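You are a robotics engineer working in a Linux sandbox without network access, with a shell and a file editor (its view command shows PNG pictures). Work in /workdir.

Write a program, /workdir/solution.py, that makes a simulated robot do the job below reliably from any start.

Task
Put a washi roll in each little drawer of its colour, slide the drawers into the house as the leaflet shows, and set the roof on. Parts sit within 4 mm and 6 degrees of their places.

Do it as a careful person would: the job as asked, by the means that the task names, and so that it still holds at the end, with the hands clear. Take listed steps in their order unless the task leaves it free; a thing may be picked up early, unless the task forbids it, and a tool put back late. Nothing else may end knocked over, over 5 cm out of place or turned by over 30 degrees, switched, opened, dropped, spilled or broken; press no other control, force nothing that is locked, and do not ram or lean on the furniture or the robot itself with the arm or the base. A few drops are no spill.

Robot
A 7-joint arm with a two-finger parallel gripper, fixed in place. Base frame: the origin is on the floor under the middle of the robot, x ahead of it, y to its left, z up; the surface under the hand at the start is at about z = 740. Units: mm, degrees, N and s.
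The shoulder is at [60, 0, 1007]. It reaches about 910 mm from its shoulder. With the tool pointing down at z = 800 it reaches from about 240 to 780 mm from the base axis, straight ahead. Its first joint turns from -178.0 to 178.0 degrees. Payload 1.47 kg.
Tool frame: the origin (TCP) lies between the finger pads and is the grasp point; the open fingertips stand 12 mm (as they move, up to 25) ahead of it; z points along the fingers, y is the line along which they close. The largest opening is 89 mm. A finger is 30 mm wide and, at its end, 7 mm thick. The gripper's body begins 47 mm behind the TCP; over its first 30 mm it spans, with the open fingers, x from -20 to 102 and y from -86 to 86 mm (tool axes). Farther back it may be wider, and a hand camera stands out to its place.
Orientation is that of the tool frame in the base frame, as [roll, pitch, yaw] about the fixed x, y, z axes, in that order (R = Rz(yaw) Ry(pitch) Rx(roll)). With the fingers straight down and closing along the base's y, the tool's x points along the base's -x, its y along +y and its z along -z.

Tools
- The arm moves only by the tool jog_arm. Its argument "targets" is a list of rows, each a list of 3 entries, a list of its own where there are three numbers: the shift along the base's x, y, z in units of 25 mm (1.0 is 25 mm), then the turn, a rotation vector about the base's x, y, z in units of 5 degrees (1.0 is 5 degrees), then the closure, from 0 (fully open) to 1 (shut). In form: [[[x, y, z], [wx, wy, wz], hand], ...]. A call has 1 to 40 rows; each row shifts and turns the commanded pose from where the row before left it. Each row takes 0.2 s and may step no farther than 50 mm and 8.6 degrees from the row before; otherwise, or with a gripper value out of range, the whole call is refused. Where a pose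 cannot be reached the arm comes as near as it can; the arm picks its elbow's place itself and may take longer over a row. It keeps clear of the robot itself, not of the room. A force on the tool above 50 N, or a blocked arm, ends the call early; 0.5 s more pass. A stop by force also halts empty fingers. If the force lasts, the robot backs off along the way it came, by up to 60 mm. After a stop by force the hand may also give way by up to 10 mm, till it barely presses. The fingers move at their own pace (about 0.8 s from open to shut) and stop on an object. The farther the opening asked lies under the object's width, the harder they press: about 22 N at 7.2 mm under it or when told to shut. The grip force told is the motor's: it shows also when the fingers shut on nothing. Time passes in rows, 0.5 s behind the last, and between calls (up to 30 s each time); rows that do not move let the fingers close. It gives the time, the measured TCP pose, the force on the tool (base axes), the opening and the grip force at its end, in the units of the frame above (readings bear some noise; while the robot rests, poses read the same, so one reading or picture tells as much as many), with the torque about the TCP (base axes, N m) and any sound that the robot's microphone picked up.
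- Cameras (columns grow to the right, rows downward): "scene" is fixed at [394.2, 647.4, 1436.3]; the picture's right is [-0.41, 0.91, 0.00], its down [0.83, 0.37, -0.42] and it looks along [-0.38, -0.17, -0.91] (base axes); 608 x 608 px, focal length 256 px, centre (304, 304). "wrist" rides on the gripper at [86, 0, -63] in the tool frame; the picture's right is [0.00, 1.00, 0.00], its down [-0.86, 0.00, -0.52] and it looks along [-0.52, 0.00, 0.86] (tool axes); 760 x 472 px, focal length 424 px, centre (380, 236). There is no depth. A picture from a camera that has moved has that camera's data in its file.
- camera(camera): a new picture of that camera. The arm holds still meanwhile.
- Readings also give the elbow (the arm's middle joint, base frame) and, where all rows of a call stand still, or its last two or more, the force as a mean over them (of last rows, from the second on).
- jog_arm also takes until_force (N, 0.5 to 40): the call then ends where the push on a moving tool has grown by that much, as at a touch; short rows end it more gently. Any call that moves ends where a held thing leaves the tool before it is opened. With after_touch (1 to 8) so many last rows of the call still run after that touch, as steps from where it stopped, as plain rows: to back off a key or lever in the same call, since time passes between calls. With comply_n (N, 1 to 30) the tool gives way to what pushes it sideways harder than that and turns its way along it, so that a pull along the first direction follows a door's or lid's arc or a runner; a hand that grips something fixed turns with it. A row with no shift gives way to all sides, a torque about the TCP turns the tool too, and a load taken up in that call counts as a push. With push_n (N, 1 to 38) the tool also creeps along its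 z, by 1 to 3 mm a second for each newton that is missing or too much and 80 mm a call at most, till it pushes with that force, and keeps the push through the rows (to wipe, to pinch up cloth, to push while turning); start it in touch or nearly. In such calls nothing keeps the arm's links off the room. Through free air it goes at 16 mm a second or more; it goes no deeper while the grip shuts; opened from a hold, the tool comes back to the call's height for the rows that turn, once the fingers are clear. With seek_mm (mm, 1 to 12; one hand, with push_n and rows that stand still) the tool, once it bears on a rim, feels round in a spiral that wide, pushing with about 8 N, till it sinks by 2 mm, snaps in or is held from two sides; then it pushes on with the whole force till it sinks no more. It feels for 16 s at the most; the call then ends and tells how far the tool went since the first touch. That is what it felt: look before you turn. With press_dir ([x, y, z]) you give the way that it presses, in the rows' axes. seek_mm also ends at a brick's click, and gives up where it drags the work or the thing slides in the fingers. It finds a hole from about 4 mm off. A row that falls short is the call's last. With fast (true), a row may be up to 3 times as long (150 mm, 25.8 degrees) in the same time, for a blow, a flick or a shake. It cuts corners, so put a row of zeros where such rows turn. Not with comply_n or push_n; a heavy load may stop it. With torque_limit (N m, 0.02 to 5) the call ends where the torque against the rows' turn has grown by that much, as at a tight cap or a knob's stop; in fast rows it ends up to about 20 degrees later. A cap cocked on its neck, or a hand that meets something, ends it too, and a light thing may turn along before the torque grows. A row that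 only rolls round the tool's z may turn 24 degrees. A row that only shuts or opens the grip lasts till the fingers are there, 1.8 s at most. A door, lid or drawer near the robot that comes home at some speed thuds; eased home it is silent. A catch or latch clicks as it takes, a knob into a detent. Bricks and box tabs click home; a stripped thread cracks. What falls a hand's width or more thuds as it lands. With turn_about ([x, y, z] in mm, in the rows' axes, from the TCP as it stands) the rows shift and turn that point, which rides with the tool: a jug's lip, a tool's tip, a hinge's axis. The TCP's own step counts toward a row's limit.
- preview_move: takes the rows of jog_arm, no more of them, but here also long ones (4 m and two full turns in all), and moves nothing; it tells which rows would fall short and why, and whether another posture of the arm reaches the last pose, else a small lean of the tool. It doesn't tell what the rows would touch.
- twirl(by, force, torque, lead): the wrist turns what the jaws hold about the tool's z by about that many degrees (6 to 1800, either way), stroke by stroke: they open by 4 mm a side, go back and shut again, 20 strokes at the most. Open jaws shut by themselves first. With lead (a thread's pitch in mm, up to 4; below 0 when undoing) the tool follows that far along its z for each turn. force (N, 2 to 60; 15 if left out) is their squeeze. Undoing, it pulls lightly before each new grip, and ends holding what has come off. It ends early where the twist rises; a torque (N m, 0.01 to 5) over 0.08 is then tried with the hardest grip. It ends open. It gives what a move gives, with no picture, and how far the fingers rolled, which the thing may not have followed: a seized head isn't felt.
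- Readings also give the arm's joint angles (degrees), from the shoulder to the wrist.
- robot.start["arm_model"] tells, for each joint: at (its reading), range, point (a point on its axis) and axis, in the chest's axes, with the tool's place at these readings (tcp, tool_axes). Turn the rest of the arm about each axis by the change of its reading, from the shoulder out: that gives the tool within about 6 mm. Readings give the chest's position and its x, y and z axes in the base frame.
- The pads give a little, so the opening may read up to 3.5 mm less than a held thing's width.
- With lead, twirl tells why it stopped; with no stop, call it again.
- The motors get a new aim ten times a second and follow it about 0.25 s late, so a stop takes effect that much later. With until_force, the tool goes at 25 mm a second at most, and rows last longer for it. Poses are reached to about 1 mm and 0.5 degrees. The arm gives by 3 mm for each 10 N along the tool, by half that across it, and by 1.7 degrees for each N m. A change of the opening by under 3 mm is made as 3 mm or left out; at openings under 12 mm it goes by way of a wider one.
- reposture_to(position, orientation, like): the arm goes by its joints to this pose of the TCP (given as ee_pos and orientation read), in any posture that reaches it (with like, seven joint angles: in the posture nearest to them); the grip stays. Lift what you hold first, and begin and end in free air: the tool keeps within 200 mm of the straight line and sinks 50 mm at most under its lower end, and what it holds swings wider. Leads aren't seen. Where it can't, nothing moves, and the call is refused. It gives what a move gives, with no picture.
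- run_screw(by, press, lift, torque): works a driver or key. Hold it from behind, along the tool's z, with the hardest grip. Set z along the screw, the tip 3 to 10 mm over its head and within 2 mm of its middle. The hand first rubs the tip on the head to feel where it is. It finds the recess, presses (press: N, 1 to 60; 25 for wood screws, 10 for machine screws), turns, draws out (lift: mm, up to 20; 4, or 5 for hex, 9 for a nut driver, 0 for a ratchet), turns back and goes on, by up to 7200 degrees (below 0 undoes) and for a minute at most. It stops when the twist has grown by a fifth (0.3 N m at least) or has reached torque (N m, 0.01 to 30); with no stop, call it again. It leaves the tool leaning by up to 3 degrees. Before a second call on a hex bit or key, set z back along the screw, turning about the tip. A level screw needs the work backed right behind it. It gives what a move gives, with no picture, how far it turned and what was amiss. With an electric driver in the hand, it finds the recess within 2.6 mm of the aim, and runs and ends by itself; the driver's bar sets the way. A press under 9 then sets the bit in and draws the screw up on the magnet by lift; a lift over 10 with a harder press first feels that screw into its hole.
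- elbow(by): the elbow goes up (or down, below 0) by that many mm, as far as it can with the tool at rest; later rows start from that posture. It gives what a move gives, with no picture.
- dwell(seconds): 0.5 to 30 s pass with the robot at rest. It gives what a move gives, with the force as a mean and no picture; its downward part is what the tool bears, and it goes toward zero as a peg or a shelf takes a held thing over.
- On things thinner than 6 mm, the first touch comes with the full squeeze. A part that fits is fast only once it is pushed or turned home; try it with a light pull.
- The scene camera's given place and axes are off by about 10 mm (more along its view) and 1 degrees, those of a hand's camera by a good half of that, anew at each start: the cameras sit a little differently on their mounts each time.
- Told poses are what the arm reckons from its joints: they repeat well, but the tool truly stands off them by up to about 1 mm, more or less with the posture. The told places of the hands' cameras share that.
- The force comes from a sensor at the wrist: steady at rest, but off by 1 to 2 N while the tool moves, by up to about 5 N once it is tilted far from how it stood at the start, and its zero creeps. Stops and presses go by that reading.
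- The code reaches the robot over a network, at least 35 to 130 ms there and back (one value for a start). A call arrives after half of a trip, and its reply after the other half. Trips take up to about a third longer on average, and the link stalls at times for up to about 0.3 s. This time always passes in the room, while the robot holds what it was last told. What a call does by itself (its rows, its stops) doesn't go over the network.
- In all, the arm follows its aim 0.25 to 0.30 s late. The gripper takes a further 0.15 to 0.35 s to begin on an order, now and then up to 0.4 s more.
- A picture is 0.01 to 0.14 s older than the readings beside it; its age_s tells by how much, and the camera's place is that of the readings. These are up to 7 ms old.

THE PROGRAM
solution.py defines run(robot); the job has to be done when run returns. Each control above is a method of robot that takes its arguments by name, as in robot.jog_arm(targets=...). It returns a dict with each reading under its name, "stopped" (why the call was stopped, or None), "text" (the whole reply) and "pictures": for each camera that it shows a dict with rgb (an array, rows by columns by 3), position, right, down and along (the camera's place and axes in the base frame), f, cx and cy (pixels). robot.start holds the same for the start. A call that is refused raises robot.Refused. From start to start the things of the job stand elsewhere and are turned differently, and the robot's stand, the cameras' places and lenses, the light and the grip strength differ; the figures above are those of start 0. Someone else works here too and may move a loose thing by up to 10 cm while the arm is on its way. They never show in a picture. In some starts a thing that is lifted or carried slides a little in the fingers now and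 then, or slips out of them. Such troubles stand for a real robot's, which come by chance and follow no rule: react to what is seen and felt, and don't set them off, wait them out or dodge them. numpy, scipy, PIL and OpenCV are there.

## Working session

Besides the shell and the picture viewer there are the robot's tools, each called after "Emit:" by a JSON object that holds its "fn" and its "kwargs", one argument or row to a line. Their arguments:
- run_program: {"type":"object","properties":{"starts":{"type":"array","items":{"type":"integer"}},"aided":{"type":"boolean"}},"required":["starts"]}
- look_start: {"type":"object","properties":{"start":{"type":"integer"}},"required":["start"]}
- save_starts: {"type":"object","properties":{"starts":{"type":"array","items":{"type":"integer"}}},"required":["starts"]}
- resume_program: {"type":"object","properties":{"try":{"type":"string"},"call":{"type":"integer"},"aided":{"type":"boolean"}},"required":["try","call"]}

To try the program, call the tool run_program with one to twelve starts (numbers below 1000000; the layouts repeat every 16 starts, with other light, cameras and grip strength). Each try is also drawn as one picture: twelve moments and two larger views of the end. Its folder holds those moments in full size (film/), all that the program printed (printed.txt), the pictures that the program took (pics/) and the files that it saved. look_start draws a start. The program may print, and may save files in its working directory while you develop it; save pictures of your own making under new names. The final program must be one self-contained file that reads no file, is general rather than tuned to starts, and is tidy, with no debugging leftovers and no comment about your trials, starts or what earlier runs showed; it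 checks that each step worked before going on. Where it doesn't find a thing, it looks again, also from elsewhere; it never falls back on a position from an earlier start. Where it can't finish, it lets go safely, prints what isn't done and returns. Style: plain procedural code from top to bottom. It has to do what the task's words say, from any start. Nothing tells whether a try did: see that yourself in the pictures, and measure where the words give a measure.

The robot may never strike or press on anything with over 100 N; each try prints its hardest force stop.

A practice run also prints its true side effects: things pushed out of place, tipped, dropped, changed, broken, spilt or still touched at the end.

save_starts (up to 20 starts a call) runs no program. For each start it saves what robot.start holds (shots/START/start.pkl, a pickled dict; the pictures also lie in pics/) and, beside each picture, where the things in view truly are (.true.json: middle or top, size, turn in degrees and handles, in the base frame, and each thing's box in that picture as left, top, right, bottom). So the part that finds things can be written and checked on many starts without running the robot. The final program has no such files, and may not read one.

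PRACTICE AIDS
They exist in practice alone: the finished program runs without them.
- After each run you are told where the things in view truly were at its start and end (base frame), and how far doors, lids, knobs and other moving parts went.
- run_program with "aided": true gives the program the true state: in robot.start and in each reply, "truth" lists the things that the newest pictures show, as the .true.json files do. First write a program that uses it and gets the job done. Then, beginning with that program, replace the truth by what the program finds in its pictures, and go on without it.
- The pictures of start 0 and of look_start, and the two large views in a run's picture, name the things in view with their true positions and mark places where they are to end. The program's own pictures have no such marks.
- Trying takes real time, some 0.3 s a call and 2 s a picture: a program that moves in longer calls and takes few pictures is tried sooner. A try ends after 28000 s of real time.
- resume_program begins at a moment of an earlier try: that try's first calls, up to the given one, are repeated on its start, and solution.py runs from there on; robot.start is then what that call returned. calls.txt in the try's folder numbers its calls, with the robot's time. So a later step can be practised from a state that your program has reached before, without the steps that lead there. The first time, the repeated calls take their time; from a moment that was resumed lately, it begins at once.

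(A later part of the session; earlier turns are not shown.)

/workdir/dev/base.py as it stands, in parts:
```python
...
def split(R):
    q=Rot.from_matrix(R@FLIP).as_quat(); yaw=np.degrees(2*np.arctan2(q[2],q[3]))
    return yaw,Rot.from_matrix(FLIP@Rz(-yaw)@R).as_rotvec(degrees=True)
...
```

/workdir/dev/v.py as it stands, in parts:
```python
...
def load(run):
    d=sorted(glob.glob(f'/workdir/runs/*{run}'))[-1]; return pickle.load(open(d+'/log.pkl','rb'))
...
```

Emit:
{"fn": "run_program", "kwargs": {
  "starts": [164,165,166,167,168,169,170,171]
}}

```text
start 164: the program ran to its end; ended at 1091 s after 635 calls; force stops 0; side effects: none; picture: runs/052_start164/film.png
truly, at the start (base frame, mm): drawer house middle [473.0, -233.0, 789.0], turned 36.0 degrees; teal matchbox tray middle [250.0, 111.0, 757.0], turned -66.0 degrees; teal washi roll middle [337.0, -341.0, 751.0], turned -161.0 degrees; yellow matchbox tray middle [405.0, -29.0, 757.0], turned -77.0 degrees; yellow washi roll middle [289.0, -640.0, 751.0], turned 152.0 degrees; pink matchbox tray middle [495.0, 70.0, 757.0], turned -89.0 degrees; pink washi roll middle [305.0, -577.0, 753.0], turned 53.0 degrees; yellow matchbox tray middle [266.0, 224.0, 757.0], turned 70.0 degrees; yellow washi roll middle [440.0, -588.0, 753.0], turned 102.0 degrees; pink matchbox tray middle [495.0, 150.0, 757.0], turned -89.0 degrees; pink washi roll middle [418.0, -637.0, 753.0], turned 158.0 degrees; teal matchbox tray middle [520.0, 213.0, 757.0], turned -87.0 degrees; teal washi roll middle [424.0, -490.0, 753.0], turned -80.0 degrees; pink matchbox tray middle [375.0, 50.0, 757.0], turned -24.0 degrees; pink washi roll middle [357.0, -524.0, 753.0], turned -148.0 degrees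; teal matchbox tray middle [504.0, -33.0, 757.0], turned -7.0 degrees
truly, at the end (base frame, mm): drawer house middle [465.0, -222.0, 789.0], turned 40.0 degrees; teal matchbox tray middle [504.0, -198.0, 790.0], turned 40.0 degrees; yellow matchbox tray middle [470.0, -228.0, 765.0], turned 40.0 degrees; pink matchbox tray middle [504.0, -198.0, 765.0], turned 40.0 degrees; yellow matchbox tray middle [504.0, -198.0, 815.0], turned 40.0 degrees; pink matchbox tray middle [435.0, -256.0, 815.0], turned 40.0 degrees; teal matchbox tray middle [470.0, -228.0, 815.0], turned 40.0 degrees; pink matchbox tray middle [470.0, -227.0, 790.0], turned 40.0 degrees; teal matchbox tray middle [436.0, -257.0, 765.0], turned 41.0 degrees; teal washi roll middle [467.0, -224.0, 814.0], turned 116.0 degrees; yellow matchbox tray middle [435.0, -256.0, 790.0], turned 40.0 degrees; card roof middle [465.0, -221.0, 856.0], turned -140.0 degrees; drawer house leaflet middle [741.0, -210.0, 873.0], turned -86.0 degrees; drawer house parts board middle [401.0, -497.0, 743.0], turned -94.0 degrees
Trouble: the teal roll isn't where it was.
Trouble: the yellow roll slipped out of the fingers.
Done: the drawers are filled and in the house, and the roof is on.

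start 165: the program ran to its end; ended at 1178 s after 674 calls; force stops 0; side effects: none; picture: runs/052_start165/film.png
truly, at the start (base frame, mm): drawer house middle [430.0, -242.0, 789.0], turned 73.0 degrees; teal matchbox tray middle [427.0, -2.0, 757.0], turned -22.0 degrees; teal washi roll middle [258.0, -381.0, 751.0], turned 140.0 degrees; yellow matchbox tray middle [431.0, 245.0, 755.0], turned -171.0 degrees; yellow washi roll middle [422.0, -537.0, 753.0], turned -169.0 degrees; pink matchbox tray middle [492.0, 74.0, 757.0], turned -90.0 degrees; pink washi roll middle [442.0, -631.0, 753.0], turned 162.0 degrees; yellow matchbox tray middle [260.0, 107.0, 757.0], turned -124.0 degrees; yellow washi roll middle [250.0, -445.0, 751.0], turned 127.0 degrees; pink matchbox tray middle [492.0, 154.0, 757.0], turned -90.0 degrees; pink washi roll middle [245.0, -603.0, 753.0], turned 66.0 degrees; teal matchbox tray middle [534.0, -12.0, 757.0], turned -84.0 degrees; teal washi roll middle [378.0, -357.0, 753.0], turned 167.0 degrees; pink matchbox tray middle [397.0, 74.0, 757.0], turned -90.0 degrees; pink washi roll middle [343.0, -466.0, 753.0], turned 18.0 degrees; teal matchbox tray middle [312.0, -35.0, 757.0], turned -40.0 degrees
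truly, at the end (base frame, mm): drawer house middle [413.0, -239.0, 789.0], turned 77.0 degrees; teal matchbox tray middle [430.0, -197.0, 790.0], turned 77.0 degrees; yellow matchbox tray middle [430.0, -197.0, 815.0], turned 77.0 degrees; pink matchbox tray middle [430.0, -197.0, 765.0], turned 76.0 degrees; yellow matchbox tray middle [409.0, -284.0, 790.0], turned 77.0 degrees; pink matchbox tray middle [409.0, -284.0, 815.0], turned 77.0 degrees; teal matchbox tray middle [409.0, -284.0, 765.0], turned 76.0 degrees; pink matchbox tray middle [420.0, -241.0, 790.0], turned 76.0 degrees; teal matchbox tray middle [420.0, -241.0, 815.0], turned 77.0 degrees; yellow matchbox tray middle [419.0, -241.0, 765.0], turned 77.0 degrees; card roof middle [414.0, -240.0, 856.0], turned 77.0 degrees; drawer house leaflet middle [736.0, -166.0, 873.0], turned -84.0 degrees; drawer house parts board middle [404.0, -499.0, 743.0], turned -96.0 degrees; drawer house parts board middle [398.0, 94.0, 743.0], turned -90.0 degrees
Trouble: the pink roll slipped out of the fingers.
Trouble: the pink roll isn't where it was.
Trouble: the yellow roll slipped out of the fingers.
Done: the drawers are filled and in the house, and the roof is on.

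start 166: the program ran to its end; ended at 1117 s after 670 calls; force stops 0; side effects: none; picture: runs/052_start166/film.png
truly, at the start (base frame, mm): drawer house middle [166.0, 455.0, 789.0], turned -126.0 degrees; teal matchbox tray middle [-198.0, 323.0, 757.0], turned 113.0 degrees; teal washi roll middle [330.0, 290.0, 752.0], turned 56.0 degrees; yellow matchbox tray middle [-72.0, 447.0, 757.0], turned 0.0 degrees; yellow washi roll middle [406.0, 288.0, 752.0], turned -153.0 degrees; pink matchbox tray middle [-153.0, 542.0, 757.0], turned 0.0 degrees; pink washi roll middle [263.0, 362.0, 753.0], turned 128.0 degrees; yellow matchbox tray middle [-317.0, 322.0, 756.0], turned 113.0 degrees; yellow washi roll middle [491.0, 487.0, 753.0], turned -15.0 degrees; pink matchbox tray middle [-233.0, 542.0, 757.0], turned 0.0 degrees; pink washi roll middle [364.0, 384.0, 753.0], turned -125.0 degrees; teal matchbox tray middle [-79.0, 592.0, 757.0], turned 20.0 degrees; teal washi roll middle [260.0, 479.0, 751.0], turned 80.0 degrees; pink matchbox tray middle [-161.0, 460.0, 757.0], turned -66.0 degrees; pink washi roll middle [459.0, 406.0, 753.0], turned -177.0 degrees; teal matchbox tray middle [-52.0, 321.0, 757.0], turned -130.0 degrees
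truly, at the end (base frame, mm): drawer house middle [177.0, 444.0, 789.0], turned -128.0 degrees; teal matchbox tray middle [145.0, 412.0, 790.0], turned -128.0 degrees; yellow matchbox tray middle [172.0, 448.0, 765.0], turned -128.0 degrees; pink matchbox tray middle [144.0, 412.0, 765.0], turned -128.0 degrees; yellow matchbox tray middle [144.0, 413.0, 815.0], turned -128.0 degrees; pink matchbox tray middle [200.0, 484.0, 815.0], turned -128.0 degrees; teal matchbox tray middle [199.0, 485.0, 765.0], turned -128.0 degrees; pink matchbox tray middle [172.0, 449.0, 790.0], turned -127.0 degrees; teal matchbox tray middle [172.0, 449.0, 815.0], turned -128.0 degrees; yellow matchbox tray middle [199.0, 484.0, 790.0], turned -128.0 degrees; card roof middle [177.0, 443.0, 856.0], turned -128.0 degrees; drawer house leaflet middle [88.0, 795.0, 873.0], turned 12.0 degrees; drawer house parts board middle [-172.0, 447.0, 743.0], turned 0.0 degrees; drawer house parts board middle [408.0, 443.0, 743.0], turned -1.0 degrees
Trouble: the yellow roll slipped out of the fingers.
Trouble: the teal roll slipped out of the fingers.
Trouble: the fingers can't get down to the teal drawer.
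Trouble: the teal drawer doesn't sit right in the fingers.
Done: the drawers are filled and in the house, and the roof is on.

start 167: the program ran to its end; ended at 1052 s after 602 calls; force stops 0; side effects: none; picture: runs/052_start167/film.png
truly, at the start (base frame, mm): drawer house middle [158.0, 562.0, 789.0], turned -141.0 degrees; teal washi roll middle [506.0, 365.0, 753.0], turned 37.0 degrees; yellow matchbox tray middle [35.0, 500.0, 757.0], turned -139.0 degrees; yellow washi roll middle [543.0, 437.0, 753.0], turned 28.0 degrees; pink matchbox tray middle [-71.0, 587.0, 757.0], turned 0.0 degrees; pink washi roll middle [418.0, 455.0, 753.0], turned 26.0 degrees; yellow matchbox tray middle [-37.0, 406.0, 757.0], turned -14.0 degrees; pink matchbox tray middle [-151.0, 587.0, 757.0], turned 0.0 degrees; pink washi roll middle [565.0, 384.0, 753.0], turned 6.0 degrees; teal washi roll middle [453.0, 377.0, 753.0], turned -77.0 degrees; pink matchbox tray middle [-72.0, 492.0, 757.0], turned 0.0 degrees; teal matchbox tray middle [51.0, 398.0, 757.0], turned -53.0 degrees; teal washi roll middle [635.0, 528.0, 753.0], turned -162.0 degrees; yellow matchbox tray middle [-152.0, 492.0, 757.0], turned 0.0 degrees; card roof middle [397.0, 610.0, 772.0], turned 24.0 degrees; drawer house parts board middle [504.0, 488.0, 743.0], turned 6.0 degrees
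truly, at the end (base frame, mm): drawer house middle [158.0, 553.0, 789.0], turned -138.0 degrees; teal matchbox tray middle [153.0, 558.0, 815.0], turned -138.0 degrees; yellow matchbox tray middle [153.0, 558.0, 765.0], turned -139.0 degrees; pink matchbox tray middle [118.0, 528.0, 765.0], turned -138.0 degrees; yellow matchbox tray middle [187.0, 588.0, 790.0], turned -138.0 degrees; pink matchbox tray middle [187.0, 588.0, 815.0], turned -139.0 degrees; teal matchbox tray middle [120.0, 527.0, 790.0], turned -138.0 degrees; pink matchbox tray middle [153.0, 559.0, 790.0], turned -138.0 degrees; teal matchbox tray middle [187.0, 588.0, 765.0], turned -138.0 degrees; yellow matchbox tray middle [119.0, 528.0, 815.0], turned -138.0 degrees; card roof middle [157.0, 552.0, 856.0], turned 42.0 degrees; drawer house leaflet middle [193.0, 846.0, 873.0], turned -1.0 degrees; drawer house parts board middle [-92.0, 492.0, 743.0], turned 0.0 degrees
truly, parts that move: carton front wall turns from 90 (shut) to 0 (open) degrees: 0 at the start, 0 to 0 on the way, 0 at the end
Done: the drawers are filled and in the house, and the roof is on.

start 168: the program ran to its end; ended at 1033 s after 593 calls; force stops 0; side effects: none; picture: runs/052_start168/film.png
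truly, at the start (base frame, mm): drawer house middle [211.0, 481.0, 789.0], turned 122.0 degrees; teal washi roll middle [339.0, 357.0, 753.0], turned 146.0 degrees; yellow matchbox tray middle [1.0, 459.0, 756.0], turned 162.0 degrees; yellow washi roll middle [301.0, 408.0, 753.0], turned 6.0 degrees; pink washi roll middle [470.0, 494.0, 753.0], turned -7.0 degrees; yellow washi roll middle [546.0, 310.0, 753.0], turned 146.0 degrees; pink washi roll middle [553.0, 476.0, 753.0], turned -84.0 degrees; teal matchbox tray middle [-5.0, 362.0, 757.0], turned 164.0 degrees; teal washi roll middle [305.0, 520.0, 753.0], turned -139.0 degrees; pink washi roll middle [451.0, 434.0, 753.0], turned 95.0 degrees; teal matchbox tray middle [-85.0, 343.0, 757.0], turned -45.0 degrees; yellow washi roll middle [365.0, 306.0, 753.0], turned 78.0 degrees; card roof middle [396.0, 595.0, 772.0], turned -175.0 degrees; drawer house parts board middle [-143.0, 441.0, 743.0], turned 1.0 degrees; drawer house leaflet middle [132.0, 780.0, 873.0], turned 5.0 degrees
truly, at the end (base frame, mm): drawer house middle [203.0, 475.0, 789.0], turned 122.0 degrees; teal matchbox tray middle [209.0, 479.0, 815.0], turned 123.0 degrees; yellow matchbox tray middle [208.0, 479.0, 765.0], turned 122.0 degrees; pink matchbox tray middle [185.0, 517.0, 765.0], turned 122.0 degrees; yellow matchbox tray middle [184.0, 518.0, 815.0], turned 123.0 degrees; pink matchbox tray middle [233.0, 441.0, 815.0], turned 122.0 degrees; teal matchbox tray middle [234.0, 442.0, 765.0], turned 122.0 degrees; pink matchbox tray middle [209.0, 479.0, 790.0], turned 122.0 degrees; teal matchbox tray middle [185.0, 517.0, 790.0], turned 122.0 degrees; yellow matchbox tray middle [233.0, 442.0, 790.0], turned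 122.0 degrees; card roof middle [203.0, 476.0, 856.0], turned -58.0 degrees; drawer house parts board middle [440.0, 448.0, 743.0], turned 0.0 degrees; drawer house leaflet middle [132.0, 780.0, 873.0], turned 5.0 degrees
Done: the drawers are filled and in the house, and the roof is on.

start 169: the program ran to its end; ended at 1175 s after 672 calls; force stops 0; side effects: none; picture: runs/052_start169/film.png
truly, at the start (base frame, mm): drawer house middle [133.0, 562.0, 789.0], turned -8.0 degrees; teal washi roll middle [511.0, 463.0, 753.0], turned -108.0 degrees; yellow matchbox tray middle [-58.0, 586.0, 757.0], turned 35.0 degrees; yellow washi roll middle [276.0, 363.0, 753.0], turned -38.0 degrees; pink matchbox tray middle [-166.0, 590.0, 757.0], turned 9.0 degrees; pink washi roll middle [529.0, 355.0, 753.0], turned -112.0 degrees; yellow washi roll middle [271.0, 468.0, 753.0], turned 136.0 degrees; pink washi roll middle [358.0, 460.0, 753.0], turned 5.0 degrees; teal matchbox tray middle [-48.0, 381.0, 757.0], turned 74.0 degrees; teal washi roll middle [326.0, 369.0, 753.0], turned 90.0 degrees; pink washi roll middle [445.0, 426.0, 753.0], turned -52.0 degrees; teal washi roll middle [340.0, 514.0, 753.0], turned 171.0 degrees; yellow washi roll middle [379.0, 346.0, 753.0], turned 41.0 degrees; card roof middle [341.0, 618.0, 772.0], turned 176.0 degrees; drawer house parts board middle [-170.0, 494.0, 743.0], turned 9.0 degrees
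truly, at the end (base frame, mm): drawer house middle [136.0, 567.0, 789.0], turned -8.0 degrees; teal matchbox tray middle [180.0, 554.0, 790.0], turned -8.0 degrees; yellow matchbox tray middle [135.0, 560.0, 765.0], turned -8.0 degrees; pink matchbox tray middle [135.0, 560.0, 790.0], turned -8.0 degrees; yellow matchbox tray middle [180.0, 554.0, 815.0], turned -8.0 degrees; pink matchbox tray middle [91.0, 567.0, 815.0], turned -8.0 degrees; teal matchbox tray middle [90.0, 566.0, 765.0], turned -8.0 degrees; pink matchbox tray middle [180.0, 554.0, 765.0], turned -8.0 degrees; teal matchbox tray middle [135.0, 560.0, 815.0], turned -8.0 degrees; yellow matchbox tray middle [90.0, 565.0, 790.0], turned -8.0 degrees; card roof middle [136.0, 567.0, 856.0], turned -8.0 degrees; drawer house parts board middle [-170.0, 494.0, 743.0], turned 9.0 degrees; drawer house parts board middle [414.0, 471.0, 743.0], turned 0.0 degrees; drawer house leaflet middle [120.0, 820.0, 873.0], turned 7.0 degrees
truly, parts that move: carton front wall turns from 90 (shut) to 0 (open) degrees: 0 at the start, 0 to 0 on the way, 0 at the end
Trouble: the teal roll slipped out of the fingers.
Trouble: the pink roll slipped out of the fingers.
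Trouble: the house can't be reached with the drawer.
Done: the drawers are filled and in the house, and the roof is on.

start 170: the program ran to its end; ended at 1031 s after 598 calls; force stops 0; side effects: none; picture: runs/052_start170/film.png
truly, at the start (base frame, mm): drawer house middle [179.0, 518.0, 789.0], turned -152.0 degrees; teal matchbox tray middle [-176.0, 373.0, 757.0], turned -94.0 degrees; teal washi roll middle [469.0, 344.0, 753.0], turned -154.0 degrees; yellow matchbox tray middle [32.0, 464.0, 757.0], turned -9.0 degrees; yellow washi roll middle [567.0, 530.0, 753.0], turned -173.0 degrees; pink matchbox tray middle [-65.0, 566.0, 757.0], turned 63.0 degrees; pink washi roll middle [477.0, 427.0, 753.0], turned 142.0 degrees; yellow matchbox tray middle [-237.0, 470.0, 756.0], turned -177.0 degrees; yellow washi roll middle [631.0, 369.0, 753.0], turned 114.0 degrees; pink matchbox tray middle [-143.0, 590.0, 757.0], turned -4.0 degrees; pink washi roll middle [571.0, 411.0, 753.0], turned -112.0 degrees; teal matchbox tray middle [30.0, 622.0, 757.0], turned -174.0 degrees; teal washi roll middle [388.0, 643.0, 751.0], turned -104.0 degrees; pink matchbox tray middle [-80.0, 471.0, 757.0], turned -55.0 degrees; pink washi roll middle [369.0, 478.0, 751.0], turned -114.0 degrees; teal matchbox tray middle [6.0, 373.0, 757.0], turned 131.0 degrees
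truly, at the end (base frame, mm): drawer house middle [182.0, 516.0, 789.0], turned -152.0 degrees; teal matchbox tray middle [180.0, 522.0, 815.0], turned -152.0 degrees; yellow matchbox tray middle [179.0, 521.0, 765.0], turned -152.0 degrees; pink matchbox tray middle [139.0, 501.0, 765.0], turned -152.0 degrees; yellow matchbox tray middle [139.0, 500.0, 815.0], turned -152.0 degrees; pink matchbox tray middle [219.0, 543.0, 815.0], turned -152.0 degrees; teal matchbox tray middle [219.0, 543.0, 765.0], turned -152.0 degrees; pink matchbox tray middle [179.0, 522.0, 790.0], turned -152.0 degrees; teal matchbox tray middle [140.0, 500.0, 790.0], turned -152.0 degrees; yellow matchbox tray middle [219.0, 542.0, 790.0], turned -152.0 degrees; card roof middle [183.0, 515.0, 856.0], turned 28.0 degrees; drawer house leaflet middle [261.0, 817.0, 873.0], turned -10.0 degrees; drawer house parts board middle [-90.0, 492.0, 743.0], turned -4.0 degrees
Done: the drawers are filled and in the house, and the roof is on.

start 171: the program ran to its end; ended at 1083 s after 614 calls; force stops 0; side effects: none; picture: runs/052_start171/film.png
truly, at the start (base frame, mm): drawer house middle [430.0, -101.0, 789.0], turned -13.0 degrees; teal matchbox tray middle [514.0, 310.0, 757.0], turned -93.0 degrees; teal washi roll middle [246.0, -439.0, 752.0], turned 155.0 degrees; yellow matchbox tray middle [431.0, 40.0, 755.0], turned 54.0 degrees; yellow washi roll middle [414.0, -353.0, 753.0], turned 42.0 degrees; pink matchbox tray middle [492.0, 170.0, 757.0], turned -90.0 degrees; pink washi roll middle [301.0, -494.0, 753.0], turned 4.0 degrees; yellow matchbox tray middle [271.0, 278.0, 757.0], turned -127.0 degrees; yellow washi roll middle [347.0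, -538.0, 753.0], turned -173.0 degrees; pink matchbox tray middle [492.0, 250.0, 757.0], turned -90.0 degrees; pink washi roll middle [492.0, -370.0, 753.0], turned -96.0 degrees; teal matchbox tray middle [538.0, 41.0, 756.0], turned -48.0 degrees; teal washi roll middle [526.0, -264.0, 751.0], turned -4.0 degrees; pink matchbox tray middle [398.0, 152.0, 757.0], turned 90.0 degrees; pink washi roll middle [363.0, -450.0, 753.0], turned -116.0 degrees; teal matchbox tray middle [262.0, 145.0, 757.0], turned 77.0 degrees
truly, at the end (base frame, mm): drawer house middle [432.0, -92.0, 789.0], turned -12.0 degrees; teal matchbox tray middle [430.0, -99.0, 815.0], turned -12.0 degrees; yellow matchbox tray middle [431.0, -99.0, 765.0], turned -12.0 degrees; pink matchbox tray middle [431.0, -98.0, 790.0], turned -12.0 degrees; yellow matchbox tray middle [475.0, -107.0, 815.0], turned -12.0 degrees; pink matchbox tray middle [387.0, -89.0, 815.0], turned -12.0 degrees; teal matchbox tray middle [387.0, -90.0, 765.0], turned -12.0 degrees; pink matchbox tray middle [475.0, -107.0, 765.0], turned -12.0 degrees; teal matchbox tray middle [475.0, -107.0, 790.0], turned -12.0 degrees; yellow matchbox tray middle [387.0, -89.0, 790.0], turned -12.0 degrees; card roof middle [432.0, -91.0, 856.0], turned -12.0 degrees; drawer house parts board middle [403.0, -417.0, 743.0], turned -88.0 degrees; drawer house leaflet middle [732.0, -128.0, 873.0], turned -83.0 degrees
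Done: the drawers are filled and in the house, and the roof is on.
```

```bash
cd /workdir/dev && cat > chk2.py <<'E'
import numpy as np, sys
for line in open(sys.argv[1]).read().strip().split('\n'):
    h,*parts=line.split('|'); n,x0,y0,a0,x,y,a=map(int,h.split()); c,s=np.cos(np.radians(a)),np.sin(np.radians(a)); ok=True; worst=0; wa=0; seen=set()
    for p in parts:
        X,Y,Z,A=map(int,p[1:].split()); u,v=c*(X-x)+s*(Y-y),-s*(X-x)+c*(Y-y)
        if p[0]=='r': roof=np.linalg.norm([u,v,Z-856]),abs((A-a+90)%180-90); continue
        col,row=round(u/45.2)+1,round((Z-765)/25.2); seen.add((row,col)); ok&=("typ","ypt","pty")[row][col]==p[0]
        worst=max(worst,np.hypot(u-(col-1)*45.2,v+6.2)); wa=max(wa,abs(A-a))
    print(n,'pattern',ok and len(seen)==9,'worst drawer %.1f mm %d deg'%(worst,wa),'roof %.1f mm %d deg'%roof,'house moved %.0f mm %d deg'%(np.hypot(x-x0,y-y0),abs((a-a0+180)%360-180)))
E
cat > e052.txt <<'E'
164 473 -233 36 465 -222 40|t504 -198 790 40|y470 -228 765 40|p504 -198 765 40|y504 -198 815 40|p435 -256 815 40|t470 -228 815 40|p470 -227 790 40|t436 -257 765 41|y435 -256 790 40|r465 -221 856 -140
165 430 -242 73 413 -239 77|t430 -197 790 77|y430 -197 815 77|p430 -197 765 76|y409 -284 790 77|p409 -284 815 77|t409 -284 765 76|p420 -241 790 76|t420 -241 815 77|y419 -241 765 77|r414 -240 856 77
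166 166 455 -126 177 444 -128|t145 412 790 -128|y172 448 765 -128|p144 412 765 -128|y144 413 815 -128|p200 484 815 -128|t199 485 765 -128|p172 449 790 -127|t172 449 815 -128|y199 484 790 -128|r177 443 856 -128
167 158 562 -141 158 553 -138|t153 558 815 -138|y153 558 765 -139|p118 528 765 -138|y187 588 790 -138|p187 588 815 -139|t120 527 790 -138|p153 559 790 -138|t187 588 765 -138|y119 528 815 -138|r157 552 856 42
168 211 481 122 203 475 122|t209 479 815 123|y208 479 765 122|p185 517 765 122|y184 518 815 123|p233 441 815 122|t234 442 765 122|p209 479 790 122|t185 517 790 122|y233 442 790 122|r203 476 856 -58
169 133 562 -8 136 567 -8|t180 554 790 -8|y135 560 765 -8|p135 560 790 -8|y180 554 815 -8|p91 567 815 -8|t90 566 765 -8|p180 554 765 -8|t135 560 815 -8|y90 565 790 -8|r136 567 856 -8
170 179 518 -152 182 516 -152|t180 522 815 -152|y179 521 765 -152|p139 501 765 -152|y139 500 815 -152|p219 543 815 -152|t219 543 765 -152|p179 522 790 -152|t140 500 790 -152|y219 542 790 -152|r183 515 856 28
171 430 -101 -13 432 -92 -12|t430 -99 815 -12|y431 -99 765 -12|p431 -98 790 -12|y475 -107 815 -12|p387 -89 815 -12|t387 -90 765 -12|p475 -107 765 -12|t475 -107 790 -12|y387 -89 790 -12|r432 -91 856 -12
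E
python chk2.py e052.txt
```

```text
164 pattern True worst drawer 2.0 mm 1 deg roof 1.0 mm 0 deg house moved 14 mm 4 deg
165 pattern True worst drawer 1.1 mm 1 deg roof 1.4 mm 0 deg house moved 17 mm 4 deg
166 pattern True worst drawer 1.8 mm 1 deg roof 1.0 mm 0 deg house moved 16 mm 2 deg
167 pattern True worst drawer 2.3 mm 1 deg roof 1.4 mm 0 deg house moved 9 mm 3 deg
168 pattern True worst drawer 2.7 mm 1 deg roof 1.0 mm 0 deg house moved 10 mm 0 deg
169 pattern True worst drawer 2.2 mm 0 deg roof 0.0 mm 0 deg house moved 6 mm 0 deg
170 pattern True worst drawer 1.1 mm 0 deg roof 1.4 mm 0 deg house moved 4 mm 0 deg
171 pattern True worst drawer 1.4 mm 0 deg roof 1.0 mm 0 deg house moved 9 mm 1 deg
```

Emit:
{"fn": "run_program", "kwargs": {
  "starts": [176,177,178,179,188,189,190,191]
}}

```text
start 176: the program ran to its end; ended at 1020 s after 605 calls; force stops 0; side effects: none; picture: runs/053_start176/film.png
truly, at the start (base frame, mm): drawer house middle [172.0, 600.0, 789.0], turned -29.0 degrees; teal washi roll middle [477.0, 493.0, 753.0], turned 105.0 degrees; yellow matchbox tray middle [-4.0, 496.0, 757.0], turned 176.0 degrees; yellow washi roll middle [432.0, 406.0, 751.0], turned 91.0 degrees; pink matchbox tray middle [-96.0, 646.0, 757.0], turned -1.0 degrees; pink washi roll middle [530.0, 625.0, 753.0], turned -95.0 degrees; yellow washi roll middle [368.0, 595.0, 753.0], turned 124.0 degrees; pink matchbox tray middle [-176.0, 647.0, 757.0], turned -1.0 degrees; pink washi roll middle [563.0, 441.0, 753.0], turned -111.0 degrees; teal matchbox tray middle [-118.0, 448.0, 757.0], turned -83.0 degrees; teal washi roll middle [539.0, 492.0, 753.0], turned -170.0 degrees; pink matchbox tray middle [-98.0, 551.0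, 757.0], turned -1.0 degrees; pink washi roll middle [495.0, 403.0, 751.0], turned -106.0 degrees; teal matchbox tray middle [-16.0, 403.0, 757.0], turned 107.0 degrees; teal washi roll middle [306.0, 599.0, 753.0], turned 117.0 degrees; yellow matchbox tray middle [-178.0, 552.0, 757.0], turned -1.0 degrees
truly, at the end (base frame, mm): drawer house middle [178.0, 611.0, 789.0], turned -26.0 degrees; teal matchbox tray middle [174.0, 604.0, 815.0], turned -26.0 degrees; yellow matchbox tray middle [174.0, 604.0, 765.0], turned -26.0 degrees; pink matchbox tray middle [174.0, 604.0, 790.0], turned -26.0 degrees; yellow matchbox tray middle [215.0, 585.0, 815.0], turned -26.0 degrees; pink matchbox tray middle [135.0, 624.0, 815.0], turned -26.0 degrees; teal matchbox tray middle [215.0, 584.0, 790.0], turned -26.0 degrees; pink matchbox tray middle [215.0, 584.0, 765.0], turned -26.0 degrees; teal matchbox tray middle [134.0, 624.0, 765.0], turned -26.0 degrees; yellow matchbox tray middle [134.0, 624.0, 790.0], turned -26.0 degrees; card roof middle [178.0, 610.0, 856.0], turned 154.0 degrees; drawer house parts board middle [-118.0, 551.0, 743.0], turned -1.0 degrees; drawer house parts board middle [438.0, 565.0, 743.0], turned -2.0 degrees; drawer house leaflet middle [192.0, 878.0, 873.0], turned 0.0 degrees
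Done: the drawers are filled and in the house, and the roof is on.

start 177: the program ran to its end; ended at 1131 s after 649 calls; force stops 0; side effects: none; picture: runs/053_start177/film.png
truly, at the start (base frame, mm): drawer house middle [147.0, 558.0, 789.0], turned -45.0 degrees; teal matchbox tray middle [-143.0, 422.0, 757.0], turned 178.0 degrees; teal washi roll middle [392.0, 469.0, 753.0], turned -66.0 degrees; yellow matchbox tray middle [10.0, 494.0, 757.0], turned -65.0 degrees; yellow washi roll middle [504.0, 544.0, 753.0], turned -35.0 degrees; pink matchbox tray middle [-93.0, 601.0, 757.0], turned 43.0 degrees; pink washi roll middle [369.0, 562.0, 753.0], turned -96.0 degrees; yellow matchbox tray middle [-85.0, 427.0, 757.0], turned 1.0 degrees; yellow washi roll middle [615.0, 439.0, 753.0], turned -171.0 degrees; pink matchbox tray middle [-178.0, 593.0, 757.0], turned -86.0 degrees; pink washi roll middle [342.0, 361.0, 753.0], turned 167.0 degrees; teal matchbox tray middle [-9.0, 658.0, 757.0], turned 93.0 degrees; teal washi roll middle [613.0, 536.0, 753.0], turned 37.0 degrees; pink matchbox tray middle [-79.0, 504.0, 757.0], turned 9.0 degrees; pink washi roll middle [567.0, 345.0, 751.0], turned 161.0 degrees; teal matchbox tray middle [3.0, 383.0, 757.0], turned -42.0 degrees
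truly, at the end (base frame, mm): drawer house middle [156.0, 570.0, 789.0], turned -43.0 degrees; teal matchbox tray middle [151.0, 565.0, 815.0], turned -43.0 degrees; yellow matchbox tray middle [151.0, 564.0, 765.0], turned -43.0 degrees; pink matchbox tray middle [151.0, 564.0, 790.0], turned -43.0 degrees; yellow matchbox tray middle [184.0, 534.0, 815.0], turned -44.0 degrees; pink matchbox tray middle [118.0, 595.0, 815.0], turned -43.0 degrees; teal matchbox tray middle [184.0, 534.0, 790.0], turned -44.0 degrees; pink matchbox tray middle [184.0, 533.0, 765.0], turned -44.0 degrees; teal matchbox tray middle [119.0, 596.0, 765.0], turned -43.0 degrees; yellow matchbox tray middle [118.0, 595.0, 790.0], turned -43.0 degrees; card roof middle [156.0, 570.0, 856.0], turned -44.0 degrees; drawer house parts board middle [-106.0, 522.0, 743.0], turned 1.0 degrees; drawer house leaflet middle [179.0, 798.0, 873.0], turned 0.0 degrees
truly, parts that move: carton front wall turns from 90 (shut) to 0 (open) degrees: 0 at the start, 0 to 0 on the way, 0 at the end
Trouble: the teal roll slipped out of the fingers.
Trouble: something is in the way of the teal drawer.
Done: the drawers are filled and in the house, and the roof is on.

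start 178: the program ran to its end; ended at 1023 s after 603 calls; force stops 0; side effects: none; picture: runs/053_start178/film.png
truly, at the start (base frame, mm): drawer house middle [163.0, 504.0, 789.0], turned -112.0 degrees; teal matchbox tray middle [-215.0, 390.0, 757.0], turned -29.0 degrees; teal washi roll middle [360.0, 386.0, 752.0], turned 33.0 degrees; yellow matchbox tray middle [51.0, 496.0, 757.0], turned 117.0 degrees; yellow washi roll middle [422.0, 553.0, 753.0], turned 89.0 degrees; pink matchbox tray middle [-71.0, 600.0, 757.0], turned 0.0 degrees; pink washi roll middle [540.0, 532.0, 753.0], turned -5.0 degrees; yellow matchbox tray middle [-80.0, 361.0, 757.0], turned -95.0 degrees; yellow washi roll middle [628.0, 585.0, 753.0], turned 121.0 degrees; pink matchbox tray middle [-151.0, 600.0, 757.0], turned 0.0 degrees; pink washi roll middle [629.0, 366.0, 753.0], turned 49.0 degrees; teal matchbox tray middle [-225.0, 513.0, 757.0], turned 80.0 degrees; teal washi roll middle [488.0, 425.0, 753.0], turned 8.0 degrees; pink matchbox tray middle [-71.0, 505.0, 757.0], turned 0.0 degrees; pink washi roll middle [386.0, 463.0, 753.0], turned -31.0 degrees; teal matchbox tray middle [1.0, 393.0, 757.0], turned -152.0 degrees
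truly, at the end (base frame, mm): drawer house middle [171.0, 502.0, 789.0], turned -113.0 degrees; teal matchbox tray middle [164.0, 505.0, 815.0], turned -113.0 degrees; yellow matchbox tray middle [146.0, 463.0, 815.0], turned -113.0 degrees; pink matchbox tray middle [165.0, 504.0, 790.0], turned -113.0 degrees; yellow matchbox tray middle [164.0, 505.0, 765.0], turned -113.0 degrees; pink matchbox tray middle [182.0, 546.0, 815.0], turned -113.0 degrees; teal matchbox tray middle [147.0, 463.0, 790.0], turned -113.0 degrees; pink matchbox tray middle [145.0, 463.0, 765.0], turned -113.0 degrees; teal matchbox tray middle [181.0, 546.0, 765.0], turned -113.0 degrees; yellow matchbox tray middle [182.0, 546.0, 790.0], turned -113.0 degrees; card roof middle [171.0, 501.0, 856.0], turned 67.0 degrees; drawer house parts board middle [-91.0, 506.0, 743.0], turned 0.0 degrees; drawer house leaflet middle [174.0, 796.0, 873.0], turned 0.0 degrees
Done: the drawers are filled and in the house, and the roof is on.

start 179: the program ran to its end; ended at 1032 s after 614 calls; force stops 0; side effects: none; picture: runs/053_start179/film.png
truly, at the start (base frame, mm): drawer house middle [110.0, 574.0, 789.0], turned -78.0 degrees; teal matchbox tray middle [-247.0, 415.0, 757.0], turned -45.0 degrees; teal washi roll middle [319.0, 417.0, 753.0], turned 90.0 degrees; yellow matchbox tray middle [-26.0, 602.0, 757.0], turned 72.0 degrees; yellow washi roll middle [311.0, 549.0, 751.0], turned -143.0 degrees; pink matchbox tray middle [-126.0, 636.0, 757.0], turned -94.0 degrees; pink washi roll middle [588.0, 615.0, 753.0], turned 117.0 degrees; yellow matchbox tray middle [-156.0, 452.0, 757.0], turned 164.0 degrees; yellow washi roll middle [377.0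, 410.0, 753.0], turned -124.0 degrees; pink matchbox tray middle [-225.0, 639.0, 757.0], turned -35.0 degrees; pink washi roll middle [568.0, 485.0, 753.0], turned 9.0 degrees; teal matchbox tray middle [6.0, 699.0, 756.0], turned 134.0 degrees; teal washi roll middle [337.0, 614.0, 753.0], turned 93.0 degrees; pink matchbox tray middle [-116.0, 564.0, 757.0], turned 1.0 degrees; pink washi roll middle [587.0, 423.0, 753.0], turned -77.0 degrees; teal matchbox tray middle [-35.0, 415.0, 757.0], turned 75.0 degrees
truly, at the end (base frame, mm): drawer house middle [116.0, 574.0, 789.0], turned -76.0 degrees; teal matchbox tray middle [121.0, 528.0, 790.0], turned -76.0 degrees; yellow matchbox tray middle [98.0, 616.0, 790.0], turned -76.0 degrees; pink matchbox tray middle [109.0, 573.0, 790.0], turned -76.0 degrees; yellow matchbox tray middle [109.0, 572.0, 765.0], turned -76.0 degrees; pink matchbox tray middle [98.0, 616.0, 815.0], turned -76.0 degrees; teal matchbox tray middle [109.0, 572.0, 815.0], turned -76.0 degrees; pink matchbox tray middle [120.0, 528.0, 765.0], turned -76.0 degrees; teal matchbox tray middle [97.0, 616.0, 765.0], turned -75.0 degrees; yellow matchbox tray middle [121.0, 528.0, 815.0], turned -76.0 degrees; card roof middle [116.0, 573.0, 856.0], turned -76.0 degrees; drawer house parts board middle [-136.0, 564.0, 743.0], turned 1.0 degrees; drawer house leaflet middle [167.0, 885.0, 873.0], turned 4.0 degrees
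Done: the drawers are filled and in the house, and the roof is on.

start 188: the program ran to its end; ended at 1208 s after 637 calls; force stops 0; side effects: none; picture: runs/053_start188/film.png
truly, at the start (base frame, mm): drawer house middle [198.0, 451.0, 789.0], turned 48.0 degrees; teal matchbox tray middle [-262.0, 290.0, 756.0], turned 10.0 degrees; teal washi roll middle [555.0, 497.0, 753.0], turned 92.0 degrees; yellow matchbox tray middle [-112.0, 306.0, 757.0], turned 45.0 degrees; yellow washi roll middle [328.0, 609.0, 752.0], turned 150.0 degrees; pink matchbox tray middle [-125.0, 543.0, 757.0], turned 1.0 degrees; pink washi roll middle [323.0, 464.0, 753.0], turned 78.0 degrees; yellow matchbox tray middle [-290.0, 384.0, 756.0], turned -11.0 degrees; yellow washi roll middle [314.0, 533.0, 753.0], turned -88.0 degrees; pink matchbox tray middle [-205.0, 543.0, 757.0], turned 1.0 degrees; pink washi roll middle [513.0, 303.0, 752.0], turned 84.0 degrees; teal matchbox tray middle [-20.0, 548.0, 757.0], turned 68.0 degrees; teal washi roll middle [529.0, 396.0, 753.0], turned 105.0 degrees; pink matchbox tray middle [-124.0, 448.0, 757.0], turned 1.0 degrees; pink washi roll middle [454.0, 334.0, 753.0], turned -95.0 degrees; teal matchbox tray middle [2.0, 352.0, 756.0], turned -3.0 degrees
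truly, at the end (base frame, mm): drawer house middle [189.0, 458.0, 789.0], turned 50.0 degrees; teal matchbox tray middle [194.0, 454.0, 815.0], turned 50.0 degrees; yellow matchbox tray middle [194.0, 454.0, 765.0], turned 50.0 degrees; pink matchbox tray middle [193.0, 454.0, 790.0], turned 50.0 degrees; yellow matchbox tray middle [223.0, 488.0, 815.0], turned 50.0 degrees; pink matchbox tray middle [165.0, 420.0, 815.0], turned 51.0 degrees; teal matchbox tray middle [222.0, 489.0, 790.0], turned 50.0 degrees; pink matchbox tray middle [223.0, 488.0, 765.0], turned 50.0 degrees; teal matchbox tray middle [166.0, 419.0, 765.0], turned 50.0 degrees; yellow matchbox tray middle [166.0, 419.0, 790.0], turned 51.0 degrees; card roof middle [189.0, 458.0, 856.0], turned -130.0 degrees; drawer house parts board middle [441.0, 457.0, 743.0], turned 2.0 degrees; drawer house leaflet middle [148.0, 751.0, 873.0], turned -2.0 degrees
Trouble: the pictures of the house don't agree.
Done: the drawers are filled and in the house, and the roof is on.

start 189: the program ran to its end; ended at 1090 s after 618 calls; force stops 0; side effects: none; picture: runs/053_start189/film.png
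truly, at the start (base frame, mm): drawer house middle [186.0, 488.0, 789.0], turned 59.0 degrees; teal matchbox tray middle [-211.0, 408.0, 756.0], turned -21.0 degrees; teal washi roll middle [405.0, 503.0, 753.0], turned 105.0 degrees; yellow matchbox tray middle [-32.0, 315.0, 757.0], turned 48.0 degrees; yellow washi roll middle [566.0, 289.0, 751.0], turned -150.0 degrees; pink matchbox tray middle [-50.0, 551.0, 757.0], turned 3.0 degrees; pink washi roll middle [403.0, 291.0, 751.0], turned 153.0 degrees; yellow matchbox tray middle [-130.0, 356.0, 757.0], turned -172.0 degrees; yellow washi roll middle [342.0, 406.0, 753.0], turned -60.0 degrees; pink matchbox tray middle [-130.0, 547.0, 757.0], turned 3.0 degrees; pink washi roll middle [585.0, 375.0, 753.0], turned -61.0 degrees; teal matchbox tray middle [28.0, 521.0, 757.0], turned -55.0 degrees; teal washi roll middle [346.0, 341.0, 753.0], turned 161.0 degrees; pink matchbox tray middle [-45.0, 457.0, 757.0], turned 3.0 degrees; pink washi roll middle [609.0, 448.0, 753.0], turned -106.0 degrees; teal matchbox tray middle [30.0, 406.0, 757.0], turned -97.0 degrees
truly, at the end (base frame, mm): drawer house middle [177.0, 493.0, 789.0], turned 63.0 degrees; teal matchbox tray middle [183.0, 489.0, 815.0], turned 63.0 degrees; yellow matchbox tray middle [183.0, 490.0, 765.0], turned 63.0 degrees; pink matchbox tray middle [183.0, 489.0, 790.0], turned 63.0 degrees; yellow matchbox tray middle [203.0, 530.0, 815.0], turned 63.0 degrees; pink matchbox tray middle [162.0, 450.0, 815.0], turned 63.0 degrees; teal matchbox tray middle [204.0, 529.0, 790.0], turned 62.0 degrees; pink matchbox tray middle [203.0, 530.0, 765.0], turned 63.0 degrees; teal matchbox tray middle [164.0, 449.0, 765.0], turned 63.0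 degrees; yellow matchbox tray middle [162.0, 450.0, 790.0], turned 63.0 degrees; card roof middle [177.0, 492.0, 856.0], turned 63.0 degrees; drawer house parts board middle [465.0, 449.0, 743.0], turned -1.0 degrees; drawer house leaflet middle [229.0, 794.0, 873.0], turned 8.0 degrees; drawer house parts board middle [-65.0, 456.0, 743.0], turned 3.0 degrees
Trouble: the pink roll slipped out of the fingers.
Done: the drawers are filled and in the house, and the roof is on.

start 190: the program ran to its end; ended at 1095 s after 636 calls; force stops 0; side effects: none; picture: runs/053_start190/film.png
truly, at the start (base frame, mm): drawer house middle [200.0, 473.0, 789.0], turned 168.0 degrees; teal matchbox tray middle [-241.0, 325.0, 757.0], turned -27.0 degrees; teal washi roll middle [578.0, 319.0, 753.0], turned 30.0 degrees; yellow matchbox tray middle [-39.0, 510.0, 757.0], turned -173.0 degrees; yellow washi roll middle [478.0, 288.0, 751.0], turned 178.0 degrees; pink matchbox tray middle [-120.0, 542.0, 757.0], turned 0.0 degrees; pink washi roll middle [505.0, 573.0, 753.0], turned -44.0 degrees; yellow matchbox tray middle [-150.0, 315.0, 757.0], turned -160.0 degrees; yellow washi roll middle [354.0, 424.0, 753.0], turned -33.0 degrees; pink matchbox tray middle [-210.0, 543.0, 757.0], turned 132.0 degrees; pink washi roll middle [362.0, 345.0, 753.0], turned 78.0 degrees; teal matchbox tray middle [-17.0, 600.0, 757.0], turned -70.0 degrees; teal washi roll middle [583.0, 430.0, 753.0], turned -115.0 degrees; pink matchbox tray middle [-99.0, 436.0, 757.0], turned -177.0 degrees; pink washi roll middle [559.0, 497.0, 753.0], turned 154.0 degrees; teal matchbox tray middle [-39.0, 314.0, 757.0], turned 13.0 degrees
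truly, at the end (base frame, mm): drawer house middle [202.0, 469.0, 789.0], turned 169.0 degrees; teal matchbox tray middle [203.0, 475.0, 815.0], turned 169.0 degrees; yellow matchbox tray middle [203.0, 476.0, 765.0], turned 169.0 degrees; pink matchbox tray middle [203.0, 476.0, 790.0], turned 168.0 degrees; yellow matchbox tray middle [248.0, 467.0, 790.0], turned 169.0 degrees; pink matchbox tray middle [247.0, 467.0, 815.0], turned 169.0 degrees; teal matchbox tray middle [248.0, 467.0, 765.0], turned 168.0 degrees; pink matchbox tray middle [159.0, 485.0, 765.0], turned 169.0 degrees; teal matchbox tray middle [159.0, 485.0, 790.0], turned 168.0 degrees; yellow matchbox tray middle [159.0, 485.0, 815.0], turned 168.0 degrees; card roof middle [203.0, 470.0, 856.0], turned 169.0 degrees; drawer house leaflet middle [171.0, 774.0, 873.0], turned -4.0 degrees; drawer house parts board middle [455.0, 446.0, 743.0], turned -1.0 degrees; drawer house parts board middle [-140.0, 448.0, 743.0], turned 0.0 degrees
Trouble: the teal drawer isn't where it was.
Trouble: the house can't be reached with the drawer.
Trouble: the yellow drawer isn't where it was.
Done: the drawers are filled and in the house, and the roof is on.

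start 191: the program ran to its end; ended at 1127 s after 655 calls; force stops 0; side effects: none; picture: runs/053_start191/film.png
truly, at the start (base frame, mm): drawer house middle [434.0, 486.0, 789.0], turned 178.0 degrees; teal matchbox tray middle [84.0, 542.0, 756.0], turned 29.0 degrees; teal washi roll middle [731.0, 110.0, 753.0], turned -34.0 degrees; yellow matchbox tray middle [289.0, 520.0, 757.0], turned -140.0 degrees; yellow washi roll middle [630.0, 48.0, 753.0], turned 31.0 degrees; pink matchbox tray middle [298.0, 681.0, 757.0], turned -45.0 degrees; pink washi roll middle [710.0, 177.0, 753.0], turned -48.0 degrees; yellow matchbox tray middle [82.0, 677.0, 757.0], turned -133.0 degrees; yellow washi roll middle [522.0, 182.0, 753.0], turned -119.0 degrees; pink matchbox tray middle [241.0, 737.0, 757.0], turned -45.0 degrees; pink washi roll middle [640.0, 363.0, 753.0], turned -145.0 degrees; teal matchbox tray middle [376.0, 633.0, 757.0], turned 177.0 degrees; teal washi roll middle [534.0, 319.0, 751.0], turned 124.0 degrees; pink matchbox tray middle [231.0, 613.0, 757.0], turned -45.0 degrees; pink washi roll middle [579.0, 279.0, 753.0], turned 123.0 degrees; teal matchbox tray middle [198.0, 490.0, 757.0], turned 116.0 degrees
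truly, at the end (base frame, mm): drawer house middle [419.0, 469.0, 789.0], turned -171.0 degrees; teal matchbox tray middle [418.0, 475.0, 815.0], turned -171.0 degrees; yellow matchbox tray middle [418.0, 475.0, 765.0], turned -172.0 degrees; pink matchbox tray middle [418.0, 475.0, 790.0], turned -172.0 degrees; yellow matchbox tray middle [374.0, 469.0, 815.0], turned -172.0 degrees; pink matchbox tray middle [463.0, 482.0, 815.0], turned -171.0 degrees; teal matchbox tray middle [374.0, 468.0, 790.0], turned -171.0 degrees; pink matchbox tray middle [373.0, 468.0, 765.0], turned -171.0 degrees; teal matchbox tray middle [463.0, 482.0, 765.0], turned -171.0 degrees; yellow matchbox tray middle [463.0, 482.0, 790.0], turned -171.0 degrees; card roof middle [420.0, 468.0, 856.0], turned 9.0 degrees; drawer house leaflet middle [618.0, 672.0, 873.0], turned -48.0 degrees; drawer house parts board middle [217.0, 628.0, 743.0], turned -45.0 degrees
Trouble: the pink roll isn't where it was.
Trouble: the roof slipped out of the fingers.
Done: the drawers are filled and in the house, and the roof is on.
```

```bash
cd /workdir/dev && cat > e053.txt <<'E'
176 172 600 -29 178 611 -26|t174 604 815 -26|y174 604 765 -26|p174 604 790 -26|y215 585 815 -26|p135 624 815 -26|t215 584 790 -26|p215 584 765 -26|t134 624 765 -26|y134 624 790 -26|r178 610 856 154
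177 147 558 -45 156 570 -43|t151 565 815 -43|y151 564 765 -43|p151 564 790 -43|y184 534 815 -44|p118 595 815 -43|t184 534 790 -44|p184 533 765 -44|t119 596 765 -43|y118 595 790 -43|r156 570 856 -44
178 163 504 -112 171 502 -113|t164 505 815 -113|y146 463 815 -113|p165 504 790 -113|y164 505 765 -113|p182 546 815 -113|t147 463 790 -113|p145 463 765 -113|t181 546 765 -113|y182 546 790 -113|r171 501 856 67
179 110 574 -78 116 574 -76|t121 528 790 -76|y98 616 790 -76|p109 573 790 -76|y109 572 765 -76|p98 616 815 -76|t109 572 815 -76|p120 528 765 -76|t97 616 765 -75|y121 528 815 -76|r116 573 856 -76
188 198 451 48 189 458 50|t194 454 815 50|y194 454 765 50|p193 454 790 50|y223 488 815 50|p165 420 815 51|t222 489 790 50|p223 488 765 50|t166 419 765 50|y166 419 790 51|r189 458 856 -130
189 186 488 59 177 493 63|t183 489 815 63|y183 490 765 63|p183 489 790 63|y203 530 815 63|p162 450 815 63|t204 529 790 62|p203 530 765 63|t164 449 765 63|y162 450 790 63|r177 492 856 63
190 200 473 168 202 469 169|t203 475 815 169|y203 476 765 169|p203 476 790 168|y248 467 790 169|p247 467 815 169|t248 467 765 168|p159 485 765 169|t159 485 790 168|y159 485 815 168|r203 470 856 169
191 434 486 178 419 469 -171|t418 475 815 -171|y418 475 765 -172|p418 475 790 -172|y374 469 815 -172|p463 482 815 -171|t374 468 790 -171|p373 468 765 -171|t463 482 765 -171|y463 482 790 -171|r420 468 856 9
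E
python chk2.py e053.txt
cat > door2.py <<'E'
import glob, json, cv2, numpy as np, re
rows=[]
for d in sorted(glob.glob('/workdir/runs/05[23]_start*')):
    C=[l.split() for l in open(d+'/calls.txt')]; pics=sorted(glob.glob(d+'/pics/*_wrist.png'),key=lambda p:int(p.split('/')[-1].split('_')[0])); cams=[i for i,c in enumerate(C) if c[-1]=='camera']; pics=pics[-len(cams):]
    got=[]
    for k in range(1,len(cams)-1):
        s=''.join(c[-1][0] for c in C[cams[k]+1:cams[k+1]]); b=''.join(c[-1][0] for c in C[cams[k-1]+1:cams[k]])
        if re.match(r'jp+j+(rp+j)?jjj',s) and 'r' not in s[:3] and re.match(r'jjp',b):
            j=json.load(open(pics[k][:-4]+'.json'))
            if j['position'][2]<1000: got.append(cv2.resize(cv2.imread(pics[k])[160:300,310:450],(104,104),interpolation=cv2.INTER_AREA))
    print(d[-3:],len(got),end='; ')
    got=(got+[np.zeros((104,104,3),np.uint8)]*9)[:9]; r=np.hstack(got); cv2.putText(r,d[-3:],(2,14),0,0.5,(255,0,0),2); rows.append(r)
cv2.imwrite('t.png',np.hstack([np.vstack(rows[:8]),np.zeros((832,10,3),np.uint8),np.vstack(rows[8:])]))
E
python door2.py; cat ../runs/05[23]_start*/printed.txt | sed -E 's/(teal|yellow|pink) //' | sort | uniq -c; md5sum ../solution.py final_052.py ../runs/053_start191/solution.py
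```

```text
176 pattern True worst drawer 1.9 mm 0 deg roof 1.0 mm 0 deg house moved 13 mm 3 deg
177 pattern True worst drawer 1.8 mm 1 deg roof 0.0 mm 1 deg house moved 15 mm 2 deg
178 pattern True worst drawer 2.6 mm 0 deg roof 1.0 mm 0 deg house moved 8 mm 1 deg
179 pattern True worst drawer 2.1 mm 1 deg roof 1.0 mm 0 deg house moved 6 mm 2 deg
188 pattern True worst drawer 1.4 mm 1 deg roof 0.0 mm 0 deg house moved 11 mm 2 deg
189 pattern True worst drawer 2.2 mm 1 deg roof 1.0 mm 0 deg house moved 10 mm 4 deg
190 pattern True worst drawer 1.3 mm 1 deg roof 1.4 mm 0 deg house moved 4 mm 1 deg
191 pattern True worst drawer 1.1 mm 1 deg roof 1.4 mm 0 deg house moved 23 mm 11 deg
164 9; 165 9; 166 9; 167 9; 168 9; 169 8; 170 9; 171 9; 176 9; 177 9; 178 9; 179 9; 188 9; 189 9; 190 9; 191 9;      16 Done: the drawers are filled and in the house, and the roof is on.
      1 Trouble: something is in the way of the drawer.
      1 Trouble: the drawer doesn't sit right in the fingers.
      2 Trouble: the drawer isn't where it was.
      1 Trouble: the fingers can't get down to the drawer.
      2 Trouble: the house can't be reached with the drawer.
      1 Trouble: the pictures of the house don't agree.
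      3 Trouble: the roll isn't where it was.
      9 Trouble: the roll slipped out of the fingers.
      1 Trouble: the roof slipped out of the fingers.
bc8244b5ac0951838f928be00326aa49  ../solution.py
bc8244b5ac0951838f928be00326aa49  final_052.py
bc8244b5ac0951838f928be00326aa49  ../runs/053_start191/solution.py
```

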